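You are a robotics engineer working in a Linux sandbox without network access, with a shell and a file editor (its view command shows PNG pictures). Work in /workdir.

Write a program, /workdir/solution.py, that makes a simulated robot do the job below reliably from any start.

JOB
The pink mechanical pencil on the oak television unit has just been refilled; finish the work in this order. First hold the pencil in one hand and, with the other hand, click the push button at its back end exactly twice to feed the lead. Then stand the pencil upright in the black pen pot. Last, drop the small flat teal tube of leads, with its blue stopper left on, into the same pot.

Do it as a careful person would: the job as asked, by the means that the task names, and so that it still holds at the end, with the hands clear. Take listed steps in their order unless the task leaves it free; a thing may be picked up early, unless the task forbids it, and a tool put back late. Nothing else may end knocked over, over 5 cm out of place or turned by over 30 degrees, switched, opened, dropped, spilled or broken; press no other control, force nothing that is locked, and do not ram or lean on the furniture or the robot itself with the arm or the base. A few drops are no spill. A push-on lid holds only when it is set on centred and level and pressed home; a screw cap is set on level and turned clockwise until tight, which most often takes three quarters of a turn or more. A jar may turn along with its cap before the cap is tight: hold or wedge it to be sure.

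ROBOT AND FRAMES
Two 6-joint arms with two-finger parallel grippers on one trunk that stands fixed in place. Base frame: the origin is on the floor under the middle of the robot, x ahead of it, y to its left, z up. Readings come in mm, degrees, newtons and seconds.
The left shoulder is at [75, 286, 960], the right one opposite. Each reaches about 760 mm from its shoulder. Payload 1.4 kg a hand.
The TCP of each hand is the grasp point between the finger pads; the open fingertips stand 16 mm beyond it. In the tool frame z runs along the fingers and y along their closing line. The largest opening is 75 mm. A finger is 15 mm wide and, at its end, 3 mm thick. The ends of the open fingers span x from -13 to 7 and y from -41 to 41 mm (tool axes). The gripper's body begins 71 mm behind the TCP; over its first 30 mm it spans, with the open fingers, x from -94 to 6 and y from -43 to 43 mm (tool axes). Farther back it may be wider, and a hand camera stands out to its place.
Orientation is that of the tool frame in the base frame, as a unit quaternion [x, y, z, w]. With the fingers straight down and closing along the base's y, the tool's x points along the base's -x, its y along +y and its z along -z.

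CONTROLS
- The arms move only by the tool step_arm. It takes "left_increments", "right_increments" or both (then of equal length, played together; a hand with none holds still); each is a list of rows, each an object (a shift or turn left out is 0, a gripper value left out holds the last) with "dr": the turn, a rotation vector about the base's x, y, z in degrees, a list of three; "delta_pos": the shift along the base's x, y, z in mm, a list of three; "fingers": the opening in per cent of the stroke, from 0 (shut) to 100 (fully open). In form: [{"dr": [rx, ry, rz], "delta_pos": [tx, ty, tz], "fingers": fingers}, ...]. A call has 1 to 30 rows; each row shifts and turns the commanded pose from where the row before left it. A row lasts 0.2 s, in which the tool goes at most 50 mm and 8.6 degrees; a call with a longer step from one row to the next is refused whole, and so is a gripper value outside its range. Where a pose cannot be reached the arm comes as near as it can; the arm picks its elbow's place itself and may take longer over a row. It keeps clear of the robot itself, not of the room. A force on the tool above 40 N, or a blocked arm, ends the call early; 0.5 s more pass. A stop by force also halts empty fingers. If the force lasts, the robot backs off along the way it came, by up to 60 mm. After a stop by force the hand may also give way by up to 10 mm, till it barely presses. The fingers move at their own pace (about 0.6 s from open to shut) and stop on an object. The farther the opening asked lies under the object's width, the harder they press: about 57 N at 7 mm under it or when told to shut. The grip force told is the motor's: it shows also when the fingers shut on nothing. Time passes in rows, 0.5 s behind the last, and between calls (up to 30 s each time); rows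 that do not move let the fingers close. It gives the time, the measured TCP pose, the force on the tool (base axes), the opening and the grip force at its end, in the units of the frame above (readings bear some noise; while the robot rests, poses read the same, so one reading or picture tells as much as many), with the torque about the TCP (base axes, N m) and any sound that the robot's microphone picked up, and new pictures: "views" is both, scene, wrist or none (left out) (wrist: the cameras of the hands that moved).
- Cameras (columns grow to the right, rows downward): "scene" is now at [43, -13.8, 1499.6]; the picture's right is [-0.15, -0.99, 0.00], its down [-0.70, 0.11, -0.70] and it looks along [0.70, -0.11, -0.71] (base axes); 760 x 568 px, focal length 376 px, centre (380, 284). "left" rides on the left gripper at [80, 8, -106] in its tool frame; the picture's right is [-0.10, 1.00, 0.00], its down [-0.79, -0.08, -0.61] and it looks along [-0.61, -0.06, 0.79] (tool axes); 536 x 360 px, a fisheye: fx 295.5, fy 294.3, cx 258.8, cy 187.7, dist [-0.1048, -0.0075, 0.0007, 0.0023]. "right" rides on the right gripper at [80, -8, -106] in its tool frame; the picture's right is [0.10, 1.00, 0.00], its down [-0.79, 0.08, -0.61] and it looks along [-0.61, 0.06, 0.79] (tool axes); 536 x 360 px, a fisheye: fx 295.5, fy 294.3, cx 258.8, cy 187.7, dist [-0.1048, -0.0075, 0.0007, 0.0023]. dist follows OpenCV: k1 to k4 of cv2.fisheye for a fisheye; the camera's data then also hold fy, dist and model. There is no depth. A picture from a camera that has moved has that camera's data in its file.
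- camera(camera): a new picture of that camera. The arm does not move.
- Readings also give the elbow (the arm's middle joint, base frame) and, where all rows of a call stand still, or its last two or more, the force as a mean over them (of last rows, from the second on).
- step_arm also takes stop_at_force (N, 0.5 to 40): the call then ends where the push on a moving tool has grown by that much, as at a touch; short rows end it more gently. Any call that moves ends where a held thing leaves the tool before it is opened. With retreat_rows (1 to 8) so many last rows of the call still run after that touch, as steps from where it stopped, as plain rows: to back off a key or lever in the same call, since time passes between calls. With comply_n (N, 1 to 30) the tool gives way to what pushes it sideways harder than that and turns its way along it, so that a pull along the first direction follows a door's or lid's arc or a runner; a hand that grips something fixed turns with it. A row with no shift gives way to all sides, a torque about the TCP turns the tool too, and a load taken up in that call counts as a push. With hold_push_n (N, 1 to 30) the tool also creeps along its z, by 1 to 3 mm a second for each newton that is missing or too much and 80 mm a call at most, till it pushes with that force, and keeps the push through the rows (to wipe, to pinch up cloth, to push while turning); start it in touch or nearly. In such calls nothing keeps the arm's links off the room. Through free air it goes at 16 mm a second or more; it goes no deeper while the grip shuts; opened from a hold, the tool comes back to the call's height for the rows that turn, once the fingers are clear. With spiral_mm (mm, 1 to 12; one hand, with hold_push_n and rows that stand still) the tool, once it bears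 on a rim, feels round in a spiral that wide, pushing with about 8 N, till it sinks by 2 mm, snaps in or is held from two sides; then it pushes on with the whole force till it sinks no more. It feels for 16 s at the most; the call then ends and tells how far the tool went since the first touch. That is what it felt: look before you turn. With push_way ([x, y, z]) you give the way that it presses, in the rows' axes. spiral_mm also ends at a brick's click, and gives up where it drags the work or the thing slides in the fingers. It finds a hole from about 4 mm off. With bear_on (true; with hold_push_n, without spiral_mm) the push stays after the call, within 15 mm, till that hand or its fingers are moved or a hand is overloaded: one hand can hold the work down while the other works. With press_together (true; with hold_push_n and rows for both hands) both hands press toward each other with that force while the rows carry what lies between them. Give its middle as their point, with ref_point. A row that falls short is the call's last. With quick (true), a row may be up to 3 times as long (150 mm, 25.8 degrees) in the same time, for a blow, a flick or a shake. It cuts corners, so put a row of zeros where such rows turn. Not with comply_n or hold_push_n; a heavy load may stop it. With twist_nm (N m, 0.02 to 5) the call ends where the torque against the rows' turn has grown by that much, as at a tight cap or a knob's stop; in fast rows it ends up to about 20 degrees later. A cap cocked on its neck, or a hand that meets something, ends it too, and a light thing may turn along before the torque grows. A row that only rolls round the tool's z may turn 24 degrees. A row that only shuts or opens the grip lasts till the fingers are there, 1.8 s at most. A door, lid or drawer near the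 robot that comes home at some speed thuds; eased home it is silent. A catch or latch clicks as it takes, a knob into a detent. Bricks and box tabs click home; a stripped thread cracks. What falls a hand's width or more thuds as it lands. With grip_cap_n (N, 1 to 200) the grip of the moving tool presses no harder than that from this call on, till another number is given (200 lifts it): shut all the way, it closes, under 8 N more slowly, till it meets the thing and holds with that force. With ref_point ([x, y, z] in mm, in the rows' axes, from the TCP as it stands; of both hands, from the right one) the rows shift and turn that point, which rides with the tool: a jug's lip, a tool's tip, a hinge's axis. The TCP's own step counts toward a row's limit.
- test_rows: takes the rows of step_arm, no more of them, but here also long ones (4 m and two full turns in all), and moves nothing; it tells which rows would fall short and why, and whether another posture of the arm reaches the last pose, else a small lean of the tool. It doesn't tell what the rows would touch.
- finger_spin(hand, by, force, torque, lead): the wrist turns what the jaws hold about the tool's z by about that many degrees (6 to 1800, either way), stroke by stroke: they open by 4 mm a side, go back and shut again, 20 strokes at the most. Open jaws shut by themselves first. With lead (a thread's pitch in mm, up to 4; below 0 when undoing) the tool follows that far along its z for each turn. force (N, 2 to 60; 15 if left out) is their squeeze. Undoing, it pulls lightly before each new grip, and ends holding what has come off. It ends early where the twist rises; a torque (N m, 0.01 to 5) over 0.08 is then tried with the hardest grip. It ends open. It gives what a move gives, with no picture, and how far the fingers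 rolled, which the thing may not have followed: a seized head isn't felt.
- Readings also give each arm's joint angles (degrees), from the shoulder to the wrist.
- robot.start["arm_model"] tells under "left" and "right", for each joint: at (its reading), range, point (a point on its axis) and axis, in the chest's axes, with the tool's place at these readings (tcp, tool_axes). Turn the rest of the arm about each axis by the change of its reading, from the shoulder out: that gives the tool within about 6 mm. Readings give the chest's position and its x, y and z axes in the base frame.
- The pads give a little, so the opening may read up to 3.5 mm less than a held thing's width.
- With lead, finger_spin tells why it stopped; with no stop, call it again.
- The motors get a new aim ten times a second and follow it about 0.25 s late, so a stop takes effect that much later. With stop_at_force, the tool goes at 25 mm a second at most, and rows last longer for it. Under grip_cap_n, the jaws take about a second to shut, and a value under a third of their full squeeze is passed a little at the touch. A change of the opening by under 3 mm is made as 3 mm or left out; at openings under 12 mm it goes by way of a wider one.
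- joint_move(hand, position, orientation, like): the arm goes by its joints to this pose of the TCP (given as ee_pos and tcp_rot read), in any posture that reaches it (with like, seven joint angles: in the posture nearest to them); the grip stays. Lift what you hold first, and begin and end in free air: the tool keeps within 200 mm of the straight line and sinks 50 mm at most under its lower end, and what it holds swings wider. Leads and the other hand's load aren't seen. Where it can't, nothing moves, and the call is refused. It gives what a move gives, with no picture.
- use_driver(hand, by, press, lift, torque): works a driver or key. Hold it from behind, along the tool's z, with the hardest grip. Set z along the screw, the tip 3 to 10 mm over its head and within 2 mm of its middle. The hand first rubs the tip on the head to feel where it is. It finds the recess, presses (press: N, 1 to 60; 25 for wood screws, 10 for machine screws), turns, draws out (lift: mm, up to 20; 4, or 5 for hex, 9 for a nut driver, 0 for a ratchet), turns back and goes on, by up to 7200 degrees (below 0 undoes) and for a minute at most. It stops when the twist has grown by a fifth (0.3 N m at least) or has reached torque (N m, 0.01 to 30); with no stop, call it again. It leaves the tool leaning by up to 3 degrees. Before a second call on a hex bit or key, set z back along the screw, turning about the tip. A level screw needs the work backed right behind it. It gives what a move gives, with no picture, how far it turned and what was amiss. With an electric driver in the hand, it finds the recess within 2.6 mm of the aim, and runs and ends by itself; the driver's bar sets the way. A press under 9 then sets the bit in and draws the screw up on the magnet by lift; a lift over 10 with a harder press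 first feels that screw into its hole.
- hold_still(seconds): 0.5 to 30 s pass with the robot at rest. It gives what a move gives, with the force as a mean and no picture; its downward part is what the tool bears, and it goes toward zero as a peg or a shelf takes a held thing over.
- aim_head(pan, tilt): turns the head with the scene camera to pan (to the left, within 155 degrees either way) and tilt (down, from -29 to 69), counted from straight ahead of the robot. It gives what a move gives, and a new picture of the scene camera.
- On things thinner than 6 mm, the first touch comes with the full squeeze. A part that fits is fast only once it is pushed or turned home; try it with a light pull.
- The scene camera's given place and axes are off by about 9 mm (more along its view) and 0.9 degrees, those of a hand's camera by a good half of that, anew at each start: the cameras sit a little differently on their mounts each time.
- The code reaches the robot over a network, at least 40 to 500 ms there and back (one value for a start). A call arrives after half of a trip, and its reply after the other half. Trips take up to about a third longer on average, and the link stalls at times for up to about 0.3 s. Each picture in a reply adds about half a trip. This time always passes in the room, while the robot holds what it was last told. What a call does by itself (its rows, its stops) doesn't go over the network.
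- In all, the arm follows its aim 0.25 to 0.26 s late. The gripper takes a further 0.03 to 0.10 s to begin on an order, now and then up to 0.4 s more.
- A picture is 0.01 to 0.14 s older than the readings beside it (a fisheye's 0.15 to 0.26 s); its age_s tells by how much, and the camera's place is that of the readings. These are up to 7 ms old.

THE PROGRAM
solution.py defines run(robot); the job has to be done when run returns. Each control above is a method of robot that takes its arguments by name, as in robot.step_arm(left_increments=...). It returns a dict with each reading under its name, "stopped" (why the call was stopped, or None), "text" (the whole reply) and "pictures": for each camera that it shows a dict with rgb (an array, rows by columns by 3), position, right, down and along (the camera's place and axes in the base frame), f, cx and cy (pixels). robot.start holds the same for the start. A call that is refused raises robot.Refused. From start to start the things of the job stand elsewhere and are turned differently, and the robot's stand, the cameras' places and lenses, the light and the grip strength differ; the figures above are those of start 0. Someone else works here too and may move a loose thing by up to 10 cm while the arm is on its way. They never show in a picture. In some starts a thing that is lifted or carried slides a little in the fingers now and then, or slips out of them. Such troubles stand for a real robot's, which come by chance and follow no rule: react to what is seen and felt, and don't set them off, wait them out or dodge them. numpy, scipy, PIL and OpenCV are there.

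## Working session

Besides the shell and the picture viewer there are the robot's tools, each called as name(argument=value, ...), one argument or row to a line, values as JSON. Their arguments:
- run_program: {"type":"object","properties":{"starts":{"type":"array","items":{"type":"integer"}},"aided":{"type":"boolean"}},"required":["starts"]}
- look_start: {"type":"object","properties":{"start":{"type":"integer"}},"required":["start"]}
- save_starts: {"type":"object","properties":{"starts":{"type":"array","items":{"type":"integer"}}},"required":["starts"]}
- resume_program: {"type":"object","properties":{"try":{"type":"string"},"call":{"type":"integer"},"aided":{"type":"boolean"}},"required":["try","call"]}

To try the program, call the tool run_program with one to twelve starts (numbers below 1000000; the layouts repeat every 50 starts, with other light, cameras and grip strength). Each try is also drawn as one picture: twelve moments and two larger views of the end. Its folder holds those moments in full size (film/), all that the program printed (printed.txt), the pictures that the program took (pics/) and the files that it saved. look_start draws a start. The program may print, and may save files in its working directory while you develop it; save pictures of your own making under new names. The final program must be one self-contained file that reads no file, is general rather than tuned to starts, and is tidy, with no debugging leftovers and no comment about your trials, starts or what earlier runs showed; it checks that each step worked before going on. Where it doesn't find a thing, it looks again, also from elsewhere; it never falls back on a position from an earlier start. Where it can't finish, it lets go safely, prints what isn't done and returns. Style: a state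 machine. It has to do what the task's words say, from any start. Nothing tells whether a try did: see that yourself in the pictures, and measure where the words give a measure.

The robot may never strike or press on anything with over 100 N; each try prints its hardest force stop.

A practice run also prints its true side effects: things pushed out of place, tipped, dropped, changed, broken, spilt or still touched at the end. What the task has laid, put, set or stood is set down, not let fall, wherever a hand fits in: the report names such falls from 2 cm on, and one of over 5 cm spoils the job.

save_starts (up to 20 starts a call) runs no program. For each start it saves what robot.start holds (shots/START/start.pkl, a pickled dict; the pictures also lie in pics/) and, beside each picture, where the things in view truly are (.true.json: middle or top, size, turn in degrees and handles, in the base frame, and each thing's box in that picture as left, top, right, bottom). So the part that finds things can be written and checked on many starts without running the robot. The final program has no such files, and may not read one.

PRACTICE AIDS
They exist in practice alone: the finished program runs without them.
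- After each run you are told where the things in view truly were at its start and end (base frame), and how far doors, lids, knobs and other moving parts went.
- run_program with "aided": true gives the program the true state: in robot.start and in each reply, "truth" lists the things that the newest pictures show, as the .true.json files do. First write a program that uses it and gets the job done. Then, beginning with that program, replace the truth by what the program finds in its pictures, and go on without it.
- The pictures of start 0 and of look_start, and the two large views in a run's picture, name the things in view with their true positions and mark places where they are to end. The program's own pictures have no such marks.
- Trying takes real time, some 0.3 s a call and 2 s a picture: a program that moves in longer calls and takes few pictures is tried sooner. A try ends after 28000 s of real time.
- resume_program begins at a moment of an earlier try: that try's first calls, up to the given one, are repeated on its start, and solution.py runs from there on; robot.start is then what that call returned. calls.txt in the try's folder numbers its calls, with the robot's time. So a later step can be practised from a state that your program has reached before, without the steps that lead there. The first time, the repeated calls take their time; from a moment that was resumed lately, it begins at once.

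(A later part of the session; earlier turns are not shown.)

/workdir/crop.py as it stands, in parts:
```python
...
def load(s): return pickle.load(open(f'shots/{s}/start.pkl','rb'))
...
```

View /workdir/v/c.png

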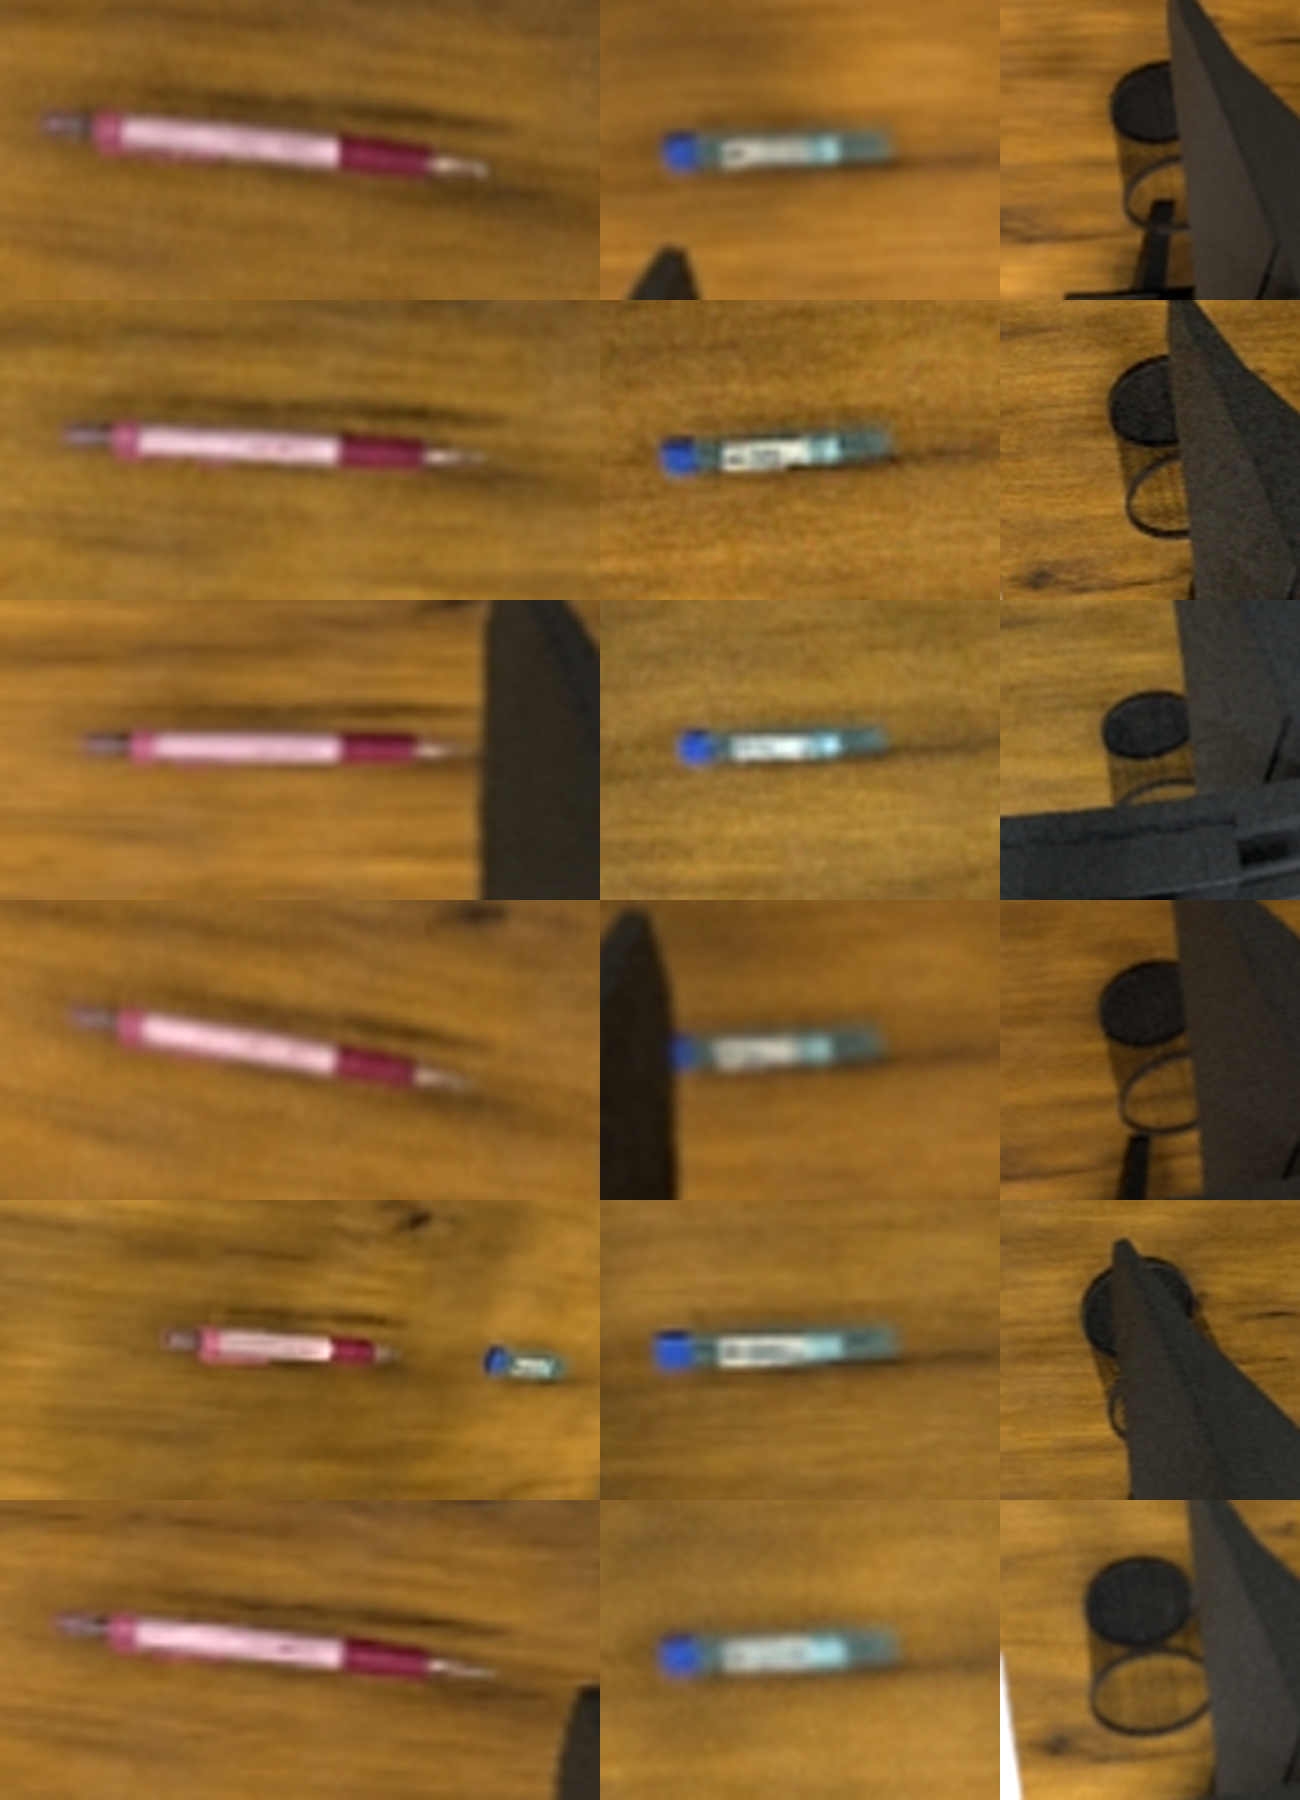

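```bash
cd /workdir; cat > kin.py <<'E'
import numpy as np, pickle
from scipy.spatial.transform import Rotation as Rot
def rv(v): return Rot.from_rotvec(v).as_matrix()
class Kin:
    def __init__(s,m,chest):
        k=[0,1,3,4,5,6]
        s.at=np.array(m['at'])[k]; s.rng=np.array(m['range'])[k]
        s.pt=np.array(m['point'])[k]+chest; s.ax=np.array(m['axis'])[k]; s.ax/=np.linalg.norm(s.ax,axis=1)[:,None]
        s.tcp=np.array(m['tcp'])+chest; s.R=Rot.from_matrix(np.array(m['tool_axes']).T).as_matrix()
    def fk(s,q):
        R=np.eye(3); t=np.zeros(3); P=[];A=[]
        for i in range(6):
            P.append(R@s.pt[i]+t); A.append(R@s.ax[i])
            Ri=rv(s.ax[i]*np.radians(q[i]-s.at[i]))
            t=t+R@(s.pt[i]-Ri@s.pt[i]); R=R@Ri
        return R@s.tcp+t,R@s.R,np.array(P),np.array(A)
    def ik(s,p,R,q0=None,margin=3):
        q=np.array(s.at if q0 is None else q0,float)
        for it in range(80):
            pp,RR,P,A=s.fk(q)
            e=np.r_[p-pp,200*Rot.from_matrix(R@RR.T).as_rotvec()]
            if np.linalg.norm(e)<0.1: break
            J=np.vstack([np.cross(A,pp-P).T,200*A.T])
            dq=np.degrees(np.linalg.solve(J.T@J+100*np.eye(6),J.T@e))
            dq*=min(1,20/np.abs(dq).max())
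            q=np.clip(q+dq,s.rng[:,0]+margin,s.rng[:,1]-margin)
        return q,np.linalg.norm(e)
def frame(z,x):
    z=np.array(z,float);z/=np.linalg.norm(z);x=np.array(x,float);x-=z*(x@z);x/=np.linalg.norm(x)
    return np.column_stack([x,np.cross(z,x),z])
d=pickle.load(open('/workdir/shots/0/start.pkl','rb'))
K={h:Kin(d['arm_model'][h],np.array(d['chest position'])) for h in ['left','right']}
if __name__=='__main__':
    np.set_printoptions(precision=1,suppress=True)
    for h,pts in [('left',[(450,-61),(500,-111),(550,-161),(550,-196),(550,14),(500,64),(450,0),(480,30)]),('right',[(450,-61),(550,-61),(550,-161),(450,30),(480,50)])]:
        for x,y in pts:
            out=[]
            for roll in (0,10,20,30):
              for a in range(0,60,5):
                sg=1 if h=='left' else -1
                R=rv(np.array([0,-1,0])*np.radians(roll))@frame([0,-sg*np.sin(np.radians(a)),-np.cos(np.radians(a))],[0,sg,0])
                q,e=K[h].ik(np.array([x,y,724.]),R)
                if e<1 and q[2]>20: out.append(f'roll{roll} tilt{a} {q}');break
            print(h,x,y,*out,sep='\n   ')
E
python3 kin.py
```

```text
left
   450
   -61
   roll0 tilt10 [ 43.9  82.   28.1  62.9  82.8 -45.6]
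   roll10 tilt0 [ 48.3  84.3  25.   63.9  97.5 -42.2]
   roll20 tilt0 [ 50.6  72.2  52.1  42.7 105.3 -41.2]
   roll30 tilt0 [ 52.9  67.4  65.7  27.7 113.5 -41.2]
left
   500
   -111
   roll0 tilt35 [ 38.6  84.9  25.7  45.8  63.4 -45.7]
   roll10 tilt25 [ 42.8  81.   32.6  42.1  78.3 -46.9]
   roll20 tilt15 [ 47.1  81.6  32.5  41.3  93.8 -46.4]
   roll30 tilt10 [ 50.2  78.3  42.9  31.  105.5 -46.3]
left
   550
   -161
   roll10 tilt55 [ 36.8  90.7  24.9  19.2  53.4 -42.7]
   roll20 tilt45 [ 40.5  84.4  35.1  16.4  67.6 -48.7]
   roll30 tilt30 [ 45.6  89.1  24.1  25.5  87.7 -51.7]
left
   550
   -196
   roll20 tilt55 [ 40.9  92.9  23.1  12.2  60.6 -45.1]
   roll30 tilt45 [ 44.6  87.9  32.    9.4  75.2 -51. ]
left
   550
   14
   roll0 tilt30 [ 26.2  79.6  34.7  51.4  63.3 -60.4]
   roll10 tilt10 [ 33.1  82.2  28.7  55.3  87.  -57.4]
   roll20 tilt0 [ 37.3  78.7  38.9  46.2 102.  -54.4]
   roll30 tilt0 [ 39.   70.2  60.4  25.3 108.4 -54.9]
left
   500
   64
   roll0 tilt0 [ 32.5  76.   41.4  62.6  90.  -57.5]
   roll10 tilt0 [ 34.3  65.2  64.4  42.1  95.6 -56.1]
   roll20 tilt0 [ 36.2  59.1  79.5  25.  101.6 -55.5]
   roll30 tilt0 [ 38.1  55.9  91.    8.7 108.  -55.8]
left
   450
   0
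   roll0 tilt0 [ 41.4  75.4  42.7  61.9  90.  -48.6]
   roll10 tilt0 [ 43.6  65.8  63.1  43.9  96.9 -46.8]
   roll20 tilt0 [ 45.9  60.4  76.6  28.8 104.2 -45.9]
   roll30 tilt0 [ 48.3  57.6  86.8  14.6 111.9 -45.8]
left
   480
   30
   roll0 tilt0 [ 36.8  77.4  38.6  64.   90.  -53.2]
   roll10 tilt0 [ 38.8  66.4  61.9  43.9  96.2 -51.7]
   roll20 tilt0 [ 40.9  60.4  76.7  27.5 102.9 -50.9]
   roll30 tilt0 [ 43.   57.3  87.8  12.  109.9 -51.1]
right
   450
   -61
   roll0 tilt0 [ 36.   63.6  66.8  49.6  90.  -54. ]
   roll10 tilt0 [ 38.1  56.8  81.5  33.7  96.2 -52.3]
   roll20 tilt0 [ 40.4  52.6  93.1  18.8 102.8 -51.4]
   roll30 tilt0 [ 42.7  50.6 102.4   4.  109.8 -51.4]
right
   550
   -61
   roll0 tilt20 [ 24.5  78.7  34.8  57.8  71.9 -64.1]
   roll10 tilt0 [ 31.6  81.2  31.5  58.7  95.2 -58.8]
   roll20 tilt0 [ 33.2  68.8  59.4  34.9 100.8 -58.4]
   roll30 tilt0 [ 34.8  63.4  74.9  16.4 106.6 -58.9]
right
   550
   -161
   roll0 tilt0 [ 20.5  76.8  39.8  63.4  90.  -69.5]
   roll10 tilt0 [ 21.7  64.5  65.7  40.4  93.7 -68.6]
   roll20 tilt0 [ 22.9  57.9  82.3  21.3  97.7 -68.3]
   roll30 tilt0 [ 24.2  54.4  94.8   3.  101.8 -68.7]
right
   450
   30
   roll0 tilt5 [ 42.7  78.   36.6  62.   86.3 -47.2]
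   roll10 tilt0 [ 46.   72.2  49.8  51.   97.2 -44.4]
   roll20 tilt0 [ 48.3  65.5  66.   34.9 104.8 -43.5]
   roll30 tilt0 [ 50.6  62.   77.3  20.6 112.7 -43.4]
right
   480
   50
   roll0 tilt15 [ 39.8  83.7  24.5  62.   78.5 -49.3]
   roll10 tilt5 [ 44.2  81.5  30.4  57.5  93.3 -46.6]
   roll20 tilt0 [ 47.3  76.1  44.1  46.  104.6 -44.4]
   roll30 tilt0 [ 49.5  69.7  61.1  28.7 112.3 -44.6]
```

```bash
cd /workdir; cat > base.py <<'E'
import numpy as np, pickle, cv2
from scipy.spatial.transform import Rotation as Rot
np.set_printoptions(precision=1,suppress=True,linewidth=200)
def rv(v): return Rot.from_rotvec(np.radians(v)).as_matrix()
def rlog(R): return np.degrees(Rot.from_matrix(R).as_rotvec())
def frame(z,x):
    z=np.array(z,float);z/=np.linalg.norm(z);x=np.array(x,float);x-=z*(x@z);x/=np.linalg.norm(x)
    return np.column_stack([x,np.cross(z,x),z])
class X:
    def __init__(s,robot):
        s.r=robot; s.last=dict(robot.start); s.log=[('start',{},robot.start)]
        s.cmd={h:s.pose(h) for h in ('left','right')}
    def pose(s,h): return np.array(s.last[h+'_ee_pos'],float),Rot.from_quat(s.last[h+'_tcp_rot']).as_matrix()
    def call(s,name,show=False,**k):
        o=getattr(s.r,name)(**k); s.last.update(o); s.log.append((name,k,o))
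        if show: print('---',name,'\n',o['text'])
        return o
    def rep(s,h,tag=''):
        p,R=s.pose(h); L=s.last
        print(f"[{len(s.log)-1}] {tag} t={L['time_s']} {h} p={p} err={p-s.cmd[h][0]} rerr={rlog(R@s.cmd[h][1].T)} F={L[h+'_contact_force']} gap={L[h+'_finger_gap']} gf={L[h+'_grasp_force']} q={L[h+'_joint angles']} stop={L['stopped']} snd={L.get('sound')}")
    def rows(s,h,p,R,fingers=None,step=40,n=None):
        p0,R0=s.cmd[h]; p=np.array(p,float); R=R0 if R is None else R
        dr=rlog(R@R0.T); dp=p-p0
        n=n or max(1,int(np.ceil(max(np.linalg.norm(dp)/step,np.linalg.norm(dr)/8))))
        row={'delta_pos':(dp/n).tolist(),'dr':(dr/n).tolist()}
        if fingers is not None: row['fingers']=fingers
        s.cmd[h]=(p,R)
        return [row]*n
    def go(s,h,p,R=None,fingers=None,step=40,tag='',show=False,**k):
        o=s.call('step_arm',show,**{h+'_increments':s.rows(h,p,R,fingers,step)},**k); s.rep(h,tag); return o
    def save(s): pickle.dump(s.log,open('log.pkl','wb'))
E
cat > e1.py <<'E'
def run(robot):
    x=X(robot)
    try:
        print(robot.start.get('truth'))
        D=frame([0,0,-1],[-1,0,0])
        x.go('left',[230,420,1000],D,show=True)
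        x.go('right',[230,-420,1000],D)
        x.call('aim_head',True,pan=5,tilt=55)
        T={t['name']:t for t in x.last['truth']['things']} if isinstance(x.last['truth'],dict) else {t['name']:t for t in x.last['truth']}
        c=np.array(T['mechanical pencil']['centre'])
        G=frame([0,0,-1],[0,-1,0])
        x.go('right',[c[0]-40,c[1],900],G,views='both',show=True)
        x.go('right',[c[0],c[1],800],G,views='wrist')
        x.go('right',[c[0],c[1],800],G)
        x.go('right',[c[0],c[1],800],G,fingers=0)
        x.call('camera',True,camera='right')
        x.go('right',[c[0],c[1],800],G,fingers=40)
        x.go('right',[c[0],c[1],760],G,views='wrist')
        for i in range(25):
            x.go('right',[c[0],c[1],758-2*i],G,tag=str(758-2*i))
            if x.last['right_ee_pos'][2]-(758-2*i)>8: break
        x.call('camera',camera='right')
        x.go('right',[c[0],c[1],760],G)
        x.go('right',[c[0],c[1],710],G,stop_at_force=5,step=5,show=True)
        x.go('right',x.cmd['right'][0],G)
        x.go('right',x.cmd['right'][0]+[0,0,50],G)
    finally: x.save()
E
cat base.py e1.py > solution.py
```

```text
(no output)
```

run_program(
  starts=[0],
  aided=true,
)

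```text
start 0: the program ran to its end; ended at 19 s after 16 calls; force stops 0; side effects: none; picture: runs/005_start0/film.png
truly, at the start (base frame, mm): mechanical pencil middle [500.0, -161.0, 716.0], turned 0.0 degrees; pen pot middle [614.0, 230.0, 759.0], turned -87.0 degrees; lead tube middle [500.0, 14.0, 713.0], turned 0.0 degrees
truly, at the end (base frame, mm): mechanical pencil middle [500.0, -161.0, 716.0], turned 0.0 degrees; pink pencil button middle [499.0, -229.0, 715.0], slid to -0.0 (shut 0.0, open 3.0); pen pot middle [614.0, 230.0, 759.0], turned -87.0 degrees; lead tube middle [500.0, 14.0, 713.0], turned 0.0 degrees; pencil cap middle [499.0, -233.0, 715.0], turned 0.0 degrees; lead tube cap middle [500.0, -20.0, 713.0], turned 0.0 degrees; paper sheet middle [779.0, -105.0, 710.0], its own corners [[671.0, 41.0, 710.0], [678.0, -256.0, 710.0], [888.0, -250.0, 710.0], [881.0, 47.0, 710.0]], 100% lying open; book middle [442.0, -74.0, 487.0], turned -90.0 degrees; book middle [442.0, -38.0, 487.0], turned -90.0 degrees; book middle [442.0, -2.0, 487.0], turned -90.0 degrees; book middle [442.0, 34.0, 487.0], turned -90.0 degrees; book middle [442.0, 70.0, 487.0], turned -90.0 degrees
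truly, parts that move: pink pencil button slides from 0 (shut) to 3 (open) mm: -0 at the start, -0 to -0 on the way, -0 at the end; wood door turns from 0 (shut) to 100 (open) degrees: 0 at the start, 0 to 0 on the way, 0 at the end
, 0.0, 66.4, 59.4, 89.8, -67.0] stop=None snd=None
--- camera 
 taken
[9]  t=12.8 right p=[ 498.8 -159.   804.2] err=[-1.2  2.   4.2] rerr=[ 0.2 -0.2 -0.2] F=[-4.9, -2.0, 0.7] gap=30.1 gf=0.1 q=[22.8, 53.9, 0.0, 66.2, 59.7, 89.9, -67.0] stop=None snd=None
[10]  t=13.6 right p=[ 501.  -157.6  768.7] err=[1.  3.4 8.7] rerr=[ 0.2 -0.4 -0.1] F=[0.0, 1.2, 2.0] gap=30.1 gf=0.0 q=[22.9, 57.4, 0.0, 68.1, 54.0, 89.9, -67.0] stop=None snd=None
[11] 758 t=14.5 right p=[ 501.1 -158.1  766.6] err=[1.1 2.9 8.6] rerr=[ 0.3 -0.5 -0.2] F=[2.4, 1.1, 1.3] gap=30.1 gf=0.0 q=[22.8, 57.4, 0.0, 68.4, 53.6, 89.9, -67.0] stop=None snd=None
[13]  t=15.6 right p=[ 500.9 -158.1  766.4] err=[0.9 2.9 6.4] rerr=[ 0.3 -0.5 -0.2] F=[-1.7, -0.1, 0.4] gap=30.1 gf=0.1 q=[22.8, 57.5, 0.0, 68.4, 53.6, 89.9, -67.0] stop=None snd=None
--- step_arm 
 time_s: 17.4
left_ee_pos: [226.9, 421.0, 999.9]
left_tcp_rot: [0.0, 1.0, 0.005, -0.002]
left_contact_force: [0.6, -0.8, 0.0]
left_wrist_torque: [0.0, 0.0, 0.0]
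left_finger_gap: 75.0
left_grasp_force: 0.0
left_joint angles: [-29.4, -6.3, 0.0, 106.1, 80.1, 90.7, -29.4]
left_elbow: [51.8, 296.0, 1222.0]
right_ee_pos: [499.2, -158.6, 743.8]
right_tcp_rot: [-0.706, 0.708, 0.002, -0.001]
right_contact_force: [2.2, 0.4, -0.8]
right_wrist_torque: [0.0, -0.01, -0.05]
right_finger_gap: 30.1
right_grasp_force: 0.1
right_joint angles: [22.8, 60.2, 0.0, 68.7, 51.2, 89.9, -67.0]
right_elbow: [288.9, -203.0, 1091.2]
right joints allow a turn about the tool's z of: [190.0, -50.0]
chest position: [-0.0, -0.1, 959.9]
chest axes: [[1.0, 0.0, 0.0], [0.0, 1.0, 0.0], [0.0, 0.0, 1.0]]
head pan, tilt: [4.9, 55.0]
stopped in row 6 (right hand): the force on the tool changed by as much as was asked; the commanded pose now lies on the row's line, as far along as the tool got
[14]  t=17.4 right p=[ 499.2 -158.6  743.8] err=[-0.8  2.4 33.8] rerr=[ 0.1  0.2 -0.2] F=[2.2, 0.4, -0.8] gap=30.1 gf=0.1 q=[22.8, 60.2, 0.0, 68.7, 51.2, 89.9, -67.0] stop=stopped in row 6 (right hand): the force on the tool changed by as much as was asked; the commanded pose now lies on the row's line, as far along as the tool got snd=None
[15]  t=18.3 right p=[ 497.3 -159.9  743.8] err=[-2.7  1.1 33.8] rerr=[-0.1  0.6 -0.2] F=[-0.9, 0.0, 0.0] gap=30.1 gf=0.0 q=[22.8, 60.2, 0.0, 68.7, 51.7, 89.9, -67.0] stop=None snd=None
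[16]  t=19.3 right p=[ 498.  -160.1  790.5] err=[-2.   0.9 30.5] rerr=[-0.2  0.9 -0.1] F=[6.5, 3.1, -3.4] gap=30.1 gf=0.1 q=[22.7, 55.9, 0.0, 65.7, 59.3, 89.9, -67.1] stop=None snd=None
```

```bash
cd /workdir; ls runs/005_start0 runs/005_start0/*/; cat runs/005_start0/printed.txt | head -120; cat runs/005_start0/calls.txt
```

```text
runs/005_start0:
calls.txt
film
film.png
log.pkl
pics
printed.txt
solution.py

runs/005_start0/film/:
00_0s.png
01_0s.png
02_5s.png
03_5s.png
04_8s.png
05_8s.png
06_14s.png
07_14s.png
08_19s.png
09_19s.png
10_19s.png
11_19s.png

runs/005_start0/pics/:
000_left.json
000_left.png
000_right.json
000_right.png
000_scene.json
000_scene.png
003_scene.json
003_scene.png
004_right.json
004_right.png
004_scene.json
004_scene.png
005_right.json
005_right.png
008_right.json
008_right.png
010_right.json
010_right.png
013_right.json
013_right.png
[{'name': 'mechanical pencil', 'centre': [500.0, -161.0, 716.0], 'size': [13.0, 11.0, 122.0], 'yaw': 0.0, 'tilt': 90, 'foot_top_z': [708.0, 723.0]}, {'name': 'pen pot', 'centre': [614.0, 230.0, 759.0], 'size': [80.0, 80.0, 98.0], 'yaw': -87.0, 'tilt': 0, 'foot_top_z': [710.0, 808.0]}, {'name': 'lead tube', 'centre': [500.0, 14.0, 713.0], 'size': [12.0, 6.0, 71.0], 'yaw': 0.0, 'tilt': 90, 'foot_top_z': [710.0, 716.0]}]
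--- step_arm 
 time_s: 2.4
left_ee_pos: [226.4, 420.7, 999.5]
left_tcp_rot: [0.0, 1.0, 0.005, -0.003]
left_contact_force: [0.2, -2.8, -0.5]
left_wrist_torque: [0.09, 0.02, 0.09]
left_finger_gap: 75.0
left_grasp_force: 0.0
left_joint angles: [-29.4, -6.3, 0.0, 106.2, 80.2, 90.7, -29.4]
left_elbow: [52.1, 295.0, 1221.9]
right_ee_pos: [244.9, -482.3, 1002.8]
right_tcp_rot: [0.002, 1.0, -0.006, -0.003]
right_contact_force: [0.8, -0.2, -0.3]
right_wrist_torque: [-0.02, -0.05, 0.03]
right_finger_gap: 75.0
right_grasp_force: 0.1
right_joint angles: [-38.1, 4.4, 0.0, 94.8, 80.5, 90.7, -37.8]
right_elbow: [92.1, -325.0, 1223.0]
left joints allow a turn about the tool's z of: [90.0, -160.0]
chest position: [-0.0, -0.1, 959.9]
chest axes: [[1.0, 0.0, 0.0], [0.0, 1.0, 0.0], [0.0, 0.0, 1.0]]
head pan, tilt: [-8.8, 45.3]
[1]  t=2.4 left p=[226.4 420.7 999.5] err=[-3.6  0.7 -0.5] rerr=[0.6 0.3 0. ] F=[0.2, -2.8, -0.5] gap=75.0 gf=0.0 q=[-29.4, -6.3, 0.0, 106.2, 80.2, 90.7, -29.4] stop=None snd=None
[2]  t=3.5 right p=[ 231.4 -422.1  999.3] err=[ 1.4 -2.1 -0.7] rerr=[-0.3 -0.1 -0.2] F=[2.9, -3.7, 1.6] gap=75.0 gf=0.0 q=[-29.4, -5.5, 0.0, 105.4, 79.8, 90.3, -29.2] stop=None snd=None
--- aim_head 
 time_s: 4.8
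left_ee_pos: [226.7, 420.6, 999.5]
left_tcp_rot: [0.0, 1.0, 0.005, -0.002]
left_contact_force: [-1.1, -1.7, -1.7]
left_wrist_torque: [0.07, -0.01, 0.01]
left_finger_gap: 75.0
left_grasp_force: 0.0
left_joint angles: [-29.4, -6.3, 0.0, 106.2, 80.2, 90.6, -29.4]
left_elbow: [52.1, 295.0, 1221.9]
right_ee_pos: [231.3, -422.0, 999.2]
right_tcp_rot: [0.002, 1.0, -0.003, 0.0]
right_contact_force: [1.6, -2.8, 2.6]
right_wrist_torque: [0.0, 0.0, 0.04]
right_finger_gap: 75.0
right_grasp_force: 0.1
right_joint angles: [-29.4, -5.5, 0.0, 105.4, 79.8, 90.3, -29.2]
right_elbow: [56.1, -296.7, 1222.9]
chest position: [-0.0, -0.1, 959.9]
chest axes: [[1.0, 0.0, 0.0], [0.0, 1.0, 0.0], [0.0, 0.0, 1.0]]
head pan, tilt: [4.9, 55.0]
--- step_arm 
 time_s: 7.9
left_ee_pos: [226.7, 420.7, 999.5]
left_tcp_rot: [0.0, 1.0, 0.005, -0.002]
left_contact_force: [-1.1, -0.7, -1.3]
left_wrist_torque: [0.09, 0.02, 0.05]
left_finger_gap: 75.0
left_grasp_force: 0.0
left_joint angles: [-29.4, -6.3, 0.0, 106.1, 80.2, 90.6, -29.4]
left_elbow: [51.8, 296.0, 1222.0]
right_ee_pos: [459.7, -163.7, 906.0]
right_tcp_rot: [-0.705, 0.71, 0.001, 0.004]
right_contact_force: [-6.8, -3.2, -0.7]
right_wrist_torque: [-0.01, -0.02, -0.06]
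right_finger_gap: 75.0
right_grasp_force: 0.0
right_joint angles: [24.2, 38.8, 0.0, 69.4, 71.4, 89.8, -65.4]
right_elbow: [229.0, -224.0, 1166.0]
right joints allow a turn about the tool's z of: [190.0, -50.0]
chest position: [-0.0, -0.1, 959.9]
chest axes: [[1.0, 0.0, 0.0], [0.0, 1.0, 0.0], [0.0, 0.0, 1.0]]
head pan, tilt: [4.9, 55.0]
[4]  t=7.9 right p=[ 459.7 -163.7  906. ] err=[-0.3 -2.7  6. ] rerr=[ 0.4 -0.2 -0.4] F=[-6.8, -3.2, -0.7] gap=75.0 gf=0.0 q=[24.2, 38.8, 0.0, 69.4, 71.4, 89.8, -65.4] stop=None snd=None
[5]  t=9.3 right p=[ 496.5 -159.6  804.1] err=[-3.5  1.4  4.1] rerr=[ 0.2  0.1 -0.2] F=[-8.9, -4.4, 1.9] gap=75.0 gf=0.1 q=[22.8, 53.5, 0.0, 66.9, 59.6, 89.8, -67.0] stop=None snd=None
[6]  t=10.2 right p=[ 496.5 -159.7  804.2] err=[-3.5  1.3  4.2] rerr=[ 0.2  0.1 -0.2] F=[-4.9, -1.9, 0.3] gap=75.0 gf=0.0 q=[22.8, 53.5, 0.0, 66.9, 59.6, 89.8, -67.1] stop=None snd=None
[7]  t=11.5 right p=[ 499.1 -158.7  804.7] err=[-0.9  2.3  4.7] rerr=[ 0.4 -0.2 -0.2] F=[-2.2, -0.5, -0.1] gap=0.0 gf=43.7 q=[22.8, 53.7, 0.0, 66.4, 59.4, 89.8, -67.0] stop=None snd=None
--- camera 
 taken
[9]  t=12.8 right p=[ 498.8 -159.   804.2] err=[-1.2  2.   4.2] rerr=[ 0.2 -0.2 -0.2] F=[-4.9, -2.0, 0.7] gap=30.1 gf=0.1 q=[22.8, 53.9, 0.0, 66.2, 59.7, 89.9, -67.0] stop=None snd=None
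[10]  t=13.6 right p=[ 501.  -157.6  768.7] err=[1.  3.4 8.7] rerr=[ 0.2 -0.4 -0.1] F=[0.0, 1.2, 2.0] gap=30.1 gf=0.0 q=[22.9, 57.4, 0.0, 68.1, 54.0, 89.9, -67.0] stop=None snd=None
[11] 758 t=14.5 right p=[ 501.1 -158.1  766.6] err=[1.1 2.9 8.6] rerr=[ 0.3 -0.5 -0.2] F=[2.4, 1.1, 1.3] gap=30.1 gf=0.0 q=[22.8, 57.4, 0.0, 68.4, 53.6, 89.9, -67.0] stop=None snd=None
[13]  t=15.6 right p=[ 500.9 -158.1  766.4] err=[0.9 2.9 6.4] rerr=[ 0.3 -0.5 -0.2] F=[-1.7, -0.1, 0.4] gap=30.1 gf=0.1 q=[22.8, 57.5, 0.0, 68.4, 53.6, 89.9, -67.0] stop=None snd=None
--- step_arm 
 time_s: 17.4
left_ee_pos: [226.9, 421.0, 999.9]
left_tcp_rot: [0.0, 1.0, 0.005, -0.002]
left_contact_force: [0.6, -0.8, 0.0]
left_wrist_torque: [0.0, 0.0, 0.0]
left_finger_gap: 75.0
left_grasp_force: 0.0
left_joint angles: [-29.4, -6.3, 0.0, 106.1, 80.1, 90.7, -29.4]
left_elbow: [51.8, 296.0, 1222.0]
right_ee_pos: [499.2, -158.6, 743.8]
right_tcp_rot: [-0.706, 0.708, 0.002, -0.001]
right_contact_force: [2.2, 0.4, -0.8]
right_wrist_torque: [0.0, -0.01, -0.05]
right_finger_gap: 30.1
right_grasp_force: 0.1
right_joint angles: [22.8, 60.2, 0.0, 68.7, 51.2, 89.9, -67.0]
right_elbow: [288.9, -203.0, 1091.2]
right joints allow a turn about the tool's z of: [190.0, -50.0]
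chest position: [-0.0, -0.1, 959.9]
chest axes: [[1.0, 0.0, 0.0], [0.0, 1.0, 0.0], [0.0, 0.0, 1.0]]
head pan, tilt: [4.9, 55.0]
stopped in row 6 (right hand): the force on the tool changed by as much as was asked; the commanded pose now lies on the row's line, as far along as the tool got
[14]  t=17.4 right p=[ 499.2 -158.6  743.8] err=[-0.8  2.4 33.8] rerr=[ 0.1  0.2 -0.2] F=[2.2, 0.4, -0.8] gap=30.1 gf=0.1 q=[22.8, 60.2, 0.0, 68.7, 51.2, 89.9, -67.0] stop=stopped in row 6 (right hand): the force on the tool changed by as much as was asked; the commanded pose now lies on the row's line, as far along as the tool got snd=None
[15]  t=18.3 right p=[ 497.3 -159.9  743.8] err=[-2.7  1.1 33.8] rerr=[-0.1  0.6 -0.2] F=[-0.9, 0.0, 0.0] gap=30.1 gf=0.0 q=[22.8, 60.2, 0.0, 68.7, 51.7, 89.9, -67.0] stop=None snd=None
[16]  t=19.3 right p=[ 498.  -160.1  790.5] err=[-2.   0.9 30.5] rerr=[-0.2  0.9 -0.1] F=[6.5, 3.1, -3.4] gap=30.1 gf=0.1 q=[22.7, 55.9, 0.0, 65.7, 59.3, 89.9, -67.1] stop=None snd=None
1 2.4 s step_arm
2 3.5 s step_arm
3 4.8 s aim_head
4 7.9 s step_arm
5 9.3 s step_arm
6 10.2 s step_arm
7 11.5 s step_arm
8 11.6 s camera
9 12.8 s step_arm
10 13.6 s step_arm
11 14.5 s step_arm
12 14.7 s camera
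13 15.6 s step_arm
14 17.4 s step_arm
15 18.3 s step_arm
16 19.3 s step_arm
```

View /workdir/runs/005_start0/film.png

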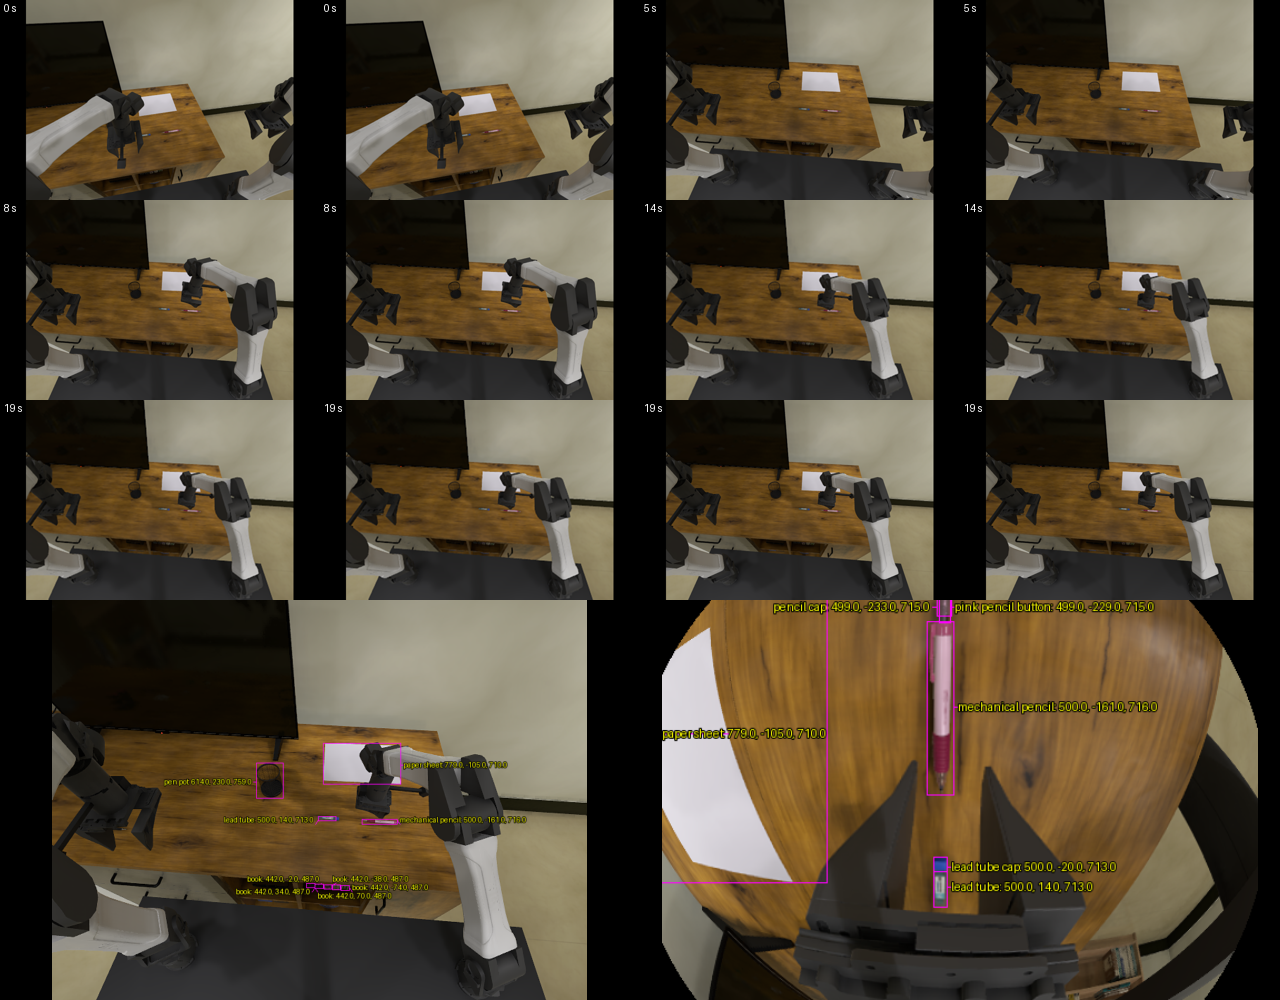

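```bash
cd /workdir; cat > mg.py <<'E'
import sys,cv2,numpy as np
out,cols,sc=sys.argv[1],int(sys.argv[2]),float(sys.argv[3])
ims=[]
for f in sys.argv[4:]:
    im=cv2.resize(cv2.imread(f),None,fx=sc,fy=sc,interpolation=cv2.INTER_CUBIC if sc>=1 else cv2.INTER_AREA)
    cv2.putText(im,'/'.join(f.split('/')[-3::2]),(5,15),0,0.5,(0,255,255),1); ims.append(im)
H=max(i.shape[0] for i in ims);W=max(i.shape[1] for i in ims)
ims=[cv2.copyMakeBorder(i,0,H-i.shape[0],0,W-i.shape[1],0) for i in ims]
while len(ims)%cols: ims.append(np.zeros_like(ims[0]))
cv2.imwrite(out,np.vstack([np.hstack(ims[i:i+cols]) for i in range(0,len(ims),cols)]))
E
P=runs/005_start0/pics; python3 mg.py v/a.png 2 1.7 $P/004_right.png $P/005_right.png $P/008_right.png $P/010_right.png
```

```text
(no output)
```

View /workdir/v/a.png

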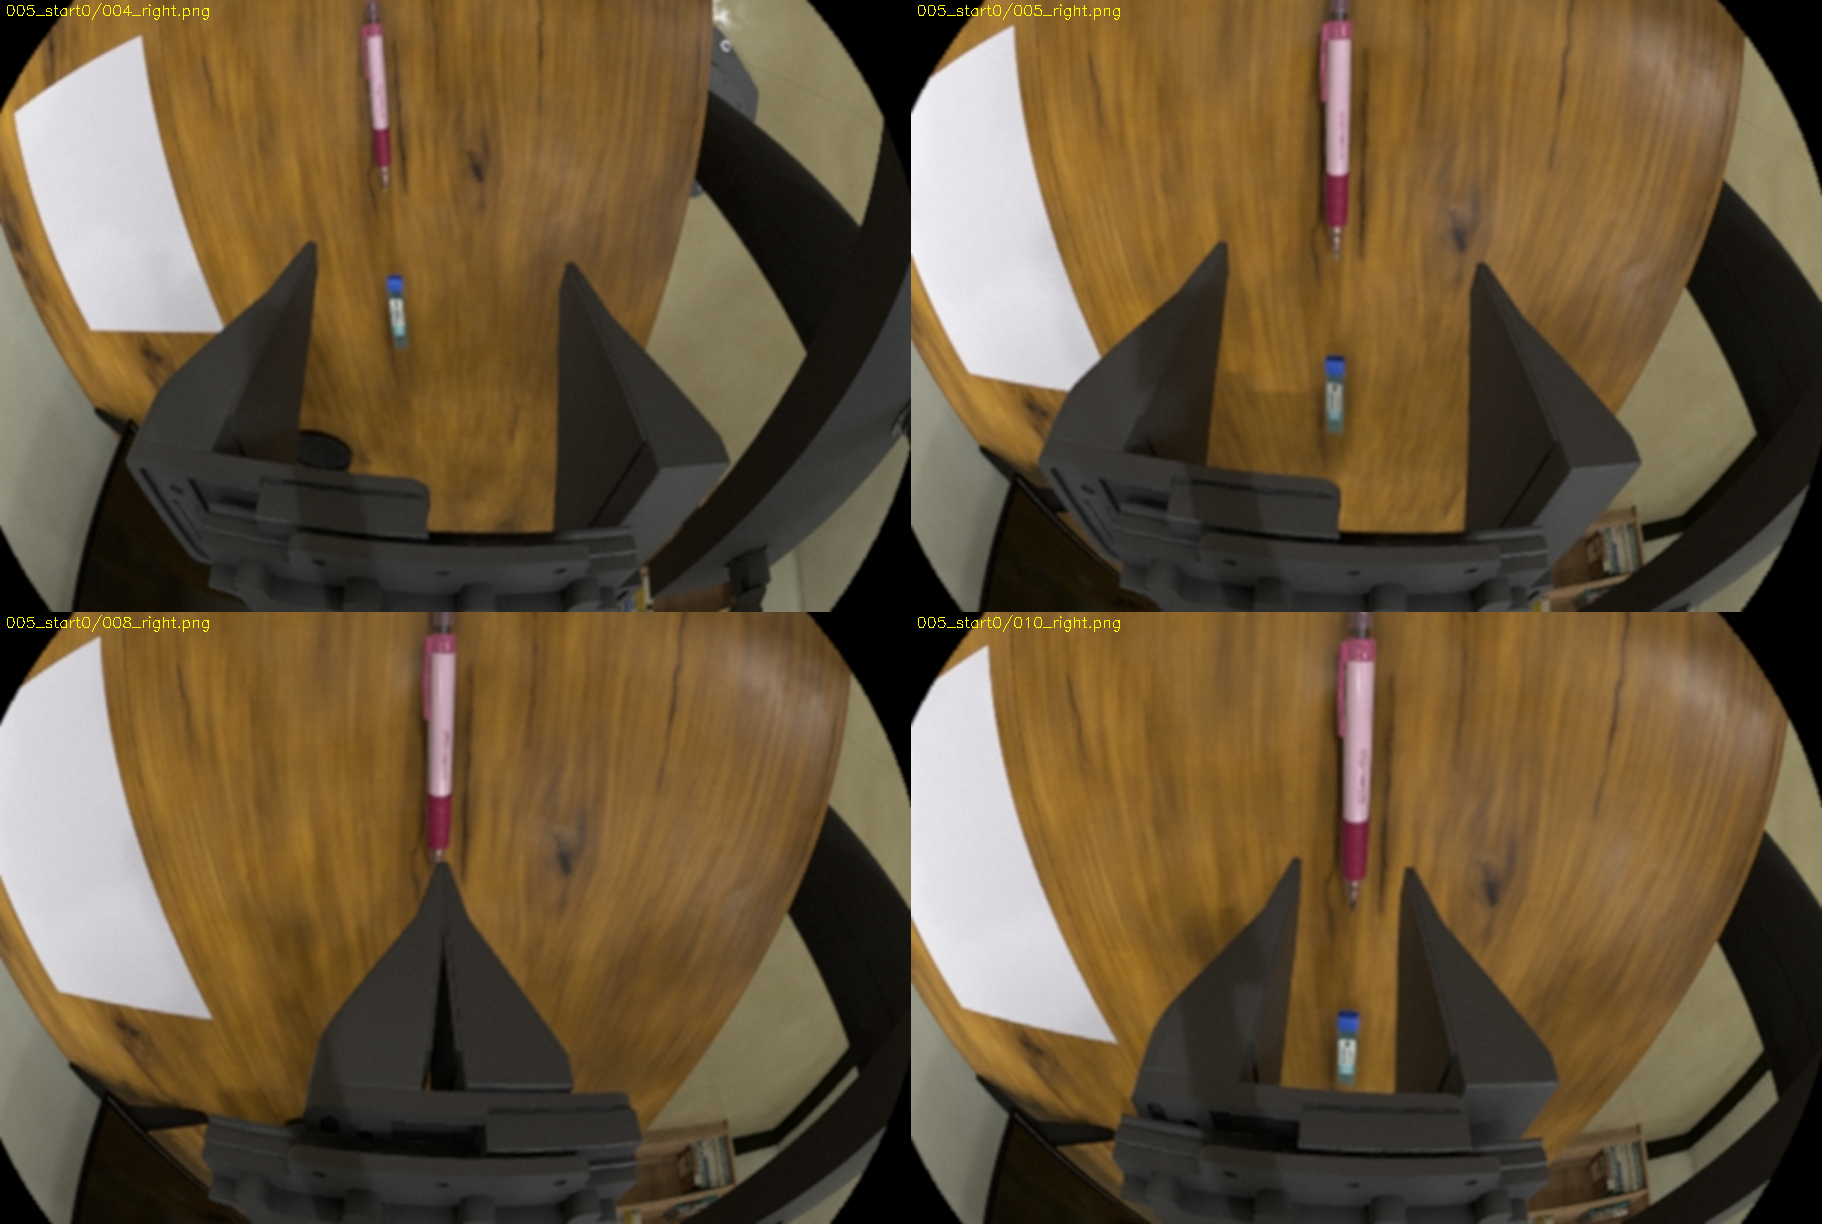

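View /workdir/runs/005_start0/pics/003_scene.png

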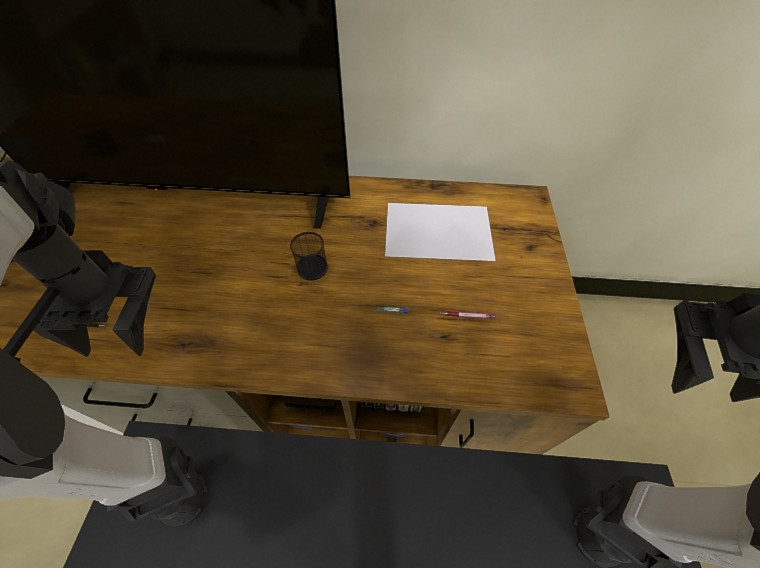

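```bash
cd /workdir; cat > cam.py <<'E'
import numpy as np, cv2, pickle
from scipy.spatial.transform import Rotation as Rot
np.set_printoptions(precision=1,suppress=True,linewidth=200)
def axes(p): return np.column_stack([p['right'],p['down'],p['along']])
def projc(p,c):
    c=np.asarray(c,float)
    if p.get('model')=='fisheye':
        r=np.hypot(c[...,0],c[...,1])+1e-9; t=np.arctan2(r,c[...,2]); k=p['dist']; t2=t*t
        d=t*(1+t2*(k[0]+t2*(k[1]+t2*(k[2]+t2*k[3]))))/r
        return np.stack([p['cx']+p['f']*d*c[...,0],p['cy']+p['fy']*d*c[...,1]],-1)
    return np.stack([p['cx']+p['f']*c[...,0]/c[...,2],p['cy']+p['f']*c[...,1]/c[...,2]],-1)
def proj(p,X): return projc(p,(np.asarray(X,float)-p['position'])@axes(p))
def rayc(p,uv):
    uv=np.asarray(uv,float); a=(uv[...,0]-p['cx'])/p['f']; b=(uv[...,1]-p['cy'])/p.get('fy',p['f'])
    if p.get('model')=='fisheye':
        d=np.hypot(a,b)+1e-9; t=d.copy(); k=p['dist']
        for _ in range(12):
            t2=t*t; t=d/(1+t2*(k[0]+t2*(k[1]+t2*(k[2]+t2*k[3]))))
        return np.stack([np.sin(t)*a/d,np.sin(t)*b/d,np.cos(t)],-1)
    v=np.stack([a,b,np.ones_like(a)],-1); return v/np.linalg.norm(v,axis=-1,keepdims=True)
def ray(p,uv): return rayc(p,uv)@axes(p).T
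def onz(p,uv,z):
    d=ray(p,uv); return p['position']+d*((z-p['position'][2])/d[...,2])[...,None]
def ortho(p,z,x0,x1,y0,y1,res):
    xs=np.arange(x1,x0,-res); ys=np.arange(y1,y0,-res)
    X=np.stack(np.broadcast_arrays(xs[:,None],ys[None],z),-1)
    uv=proj(p,X).astype(np.float32)
    return cv2.remap(p['rgb'],uv[...,0],uv[...,1],cv2.INTER_CUBIC)
E
python3 - <<'E'
from cam import *
L=pickle.load(open('runs/005_start0/log.pkl','rb'))
p=L[3][2]['pictures']['scene']
for n,uv in dict(frontR=(608,417),backR=(547,186),frontL=(60,376),tvfoot=(317,227),pot=(312,267),pencil=(463,314),tube=(392,309)).items(): print(n,onz(p,uv,710))
print(L[3][2].keys())
ims=[]
for i in (4,5,8,10,12):
    p=L[i][2]['pictures']['right']
    o=ortho(p,715.5,470,530,-260,70,0.2)
    for y in range(-260,70,10):
        u=int((70-y)/0.2); cv2.line(o,(u,0),(u,15 if y%50 else 40),(255,255,255),1)
        if y%50==0: cv2.putText(o,str(y),(u+3,40),0,0.6,(255,255,255),1)
    cv2.line(o,(0,150),(1650,150),(0,255,0),1)
    ims.append(o)
cv2.imwrite('v/a.png',np.vstack(ims)[...,::-1])
print(L[5][2]['truth'])
E
```

```text
frontR [ 288.1 -432.7  710. ]
backR [ 986.5 -427.2  710. ]
frontL [275.4 717.8 710. ]
tvfoot [755.1 247.2 710. ]
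pot [613.6 234.3 710. ]
pencil [ 505. -151.  710.]
tube [504.3  18.5 710. ]
dict_keys(['stopped', 'text', 'time_s', 'left_ee_pos', 'left_tcp_rot', 'left_contact_force', 'left_wrist_torque', 'left_finger_gap', 'left_grasp_force', 'left_joint angles', 'left_elbow', 'right_ee_pos', 'right_tcp_rot', 'right_contact_force', 'right_wrist_torque', 'right_finger_gap', 'right_grasp_force', 'right_joint angles', 'right_elbow', 'chest position', 'chest axes', 'head pan, tilt', 'truth', 'pictures'])
[{'name': 'mechanical pencil', 'centre': [500.0, -161.0, 716.0], 'size': [13.0, 11.0, 122.0], 'yaw': 0.0, 'tilt': 90, 'foot_top_z': [708.0, 723.0]}, {'name': 'pink pencil button', 'centre': [499.0, -229.0, 715.0], 'handles': [[499.0, -240.0, 715.0]], 'moves': 'slides', 'axis': [0.0, 1.0, 0.01], 'now': -0.0, 'shut_open': [0.0, 3.0]}, {'name': 'pen pot', 'centre': [614.0, 230.0, 759.0], 'size': [80.0, 80.0, 98.0], 'yaw': -87.0, 'tilt': 0, 'foot_top_z': [710.0, 808.0]}, {'name': 'lead tube', 'centre': [500.0, 14.0, 713.0], 'size': [12.0, 6.0, 71.0], 'yaw': 0.0, 'tilt': 90, 'foot_top_z': [710.0, 716.0]}, {'name': 'pencil cap', 'centre': [499.0, -233.0, 715.0], 'size': [8.0, 8.0, 14.0], 'yaw': 0.0, 'tilt': 90, 'foot_top_z': [710.0, 720.0]}, {'name': 'lead tube cap', 'centre': [500.0, -20.0, 713.0], 'size': [12.0, 6.0, 11.0], 'yaw': 0.0, 'tilt': 90, 'foot_top_z': [710.0, 716.0]}, {'name': 'paper sheet', 'centre': [779.0, -105.0, 710.0], 'corners': [[888.0, -250.0, 710.0], [881.0, 47.0, 710.0], [671.0, 41.0, 710.0], [678.0, -256.0, 710.0]], 'top_z': 710.0, 'own_corners': [[671.0, 41.0, 710.0], [678.0, -256.0, 710.0], [888.0, -250.0, 710.0], [881.0, 47.0, 710.0]], 'lies_open': 1.0}, {'name': 'book', 'centre': [442.0, -74.0, 487.0], 'size': [32.0, 160.0, 235.0], 'yaw': -90.0, 'tilt': 0, 'foot_top_z':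 [370.0, 605.0]}, {'name': 'book', 'centre': [442.0, -38.0, 487.0], 'size': [32.0, 160.0, 235.0], 'yaw': -90.0, 'tilt': 0, 'foot_top_z': [370.0, 605.0]}, {'name': 'book', 'centre': [442.0, -2.0, 487.0], 'size': [32.0, 160.0, 235.0], 'yaw': -90.0, 'tilt': 0, 'foot_top_z': [370.0, 605.0]}, {'name': 'book', 'centre': [442.0, 34.0, 487.0], 'size': [32.0, 160.0, 235.0], 'yaw': -90.0, 'tilt': 0, 'foot_top_z': [370.0, 605.0]}, {'name': 'book', 'centre': [442.0, 70.0, 487.0], 'size': [32.0, 160.0, 235.0], 'yaw': -90.0, 'tilt': 0, 'foot_top_z': [370.0, 605.0]}]
```

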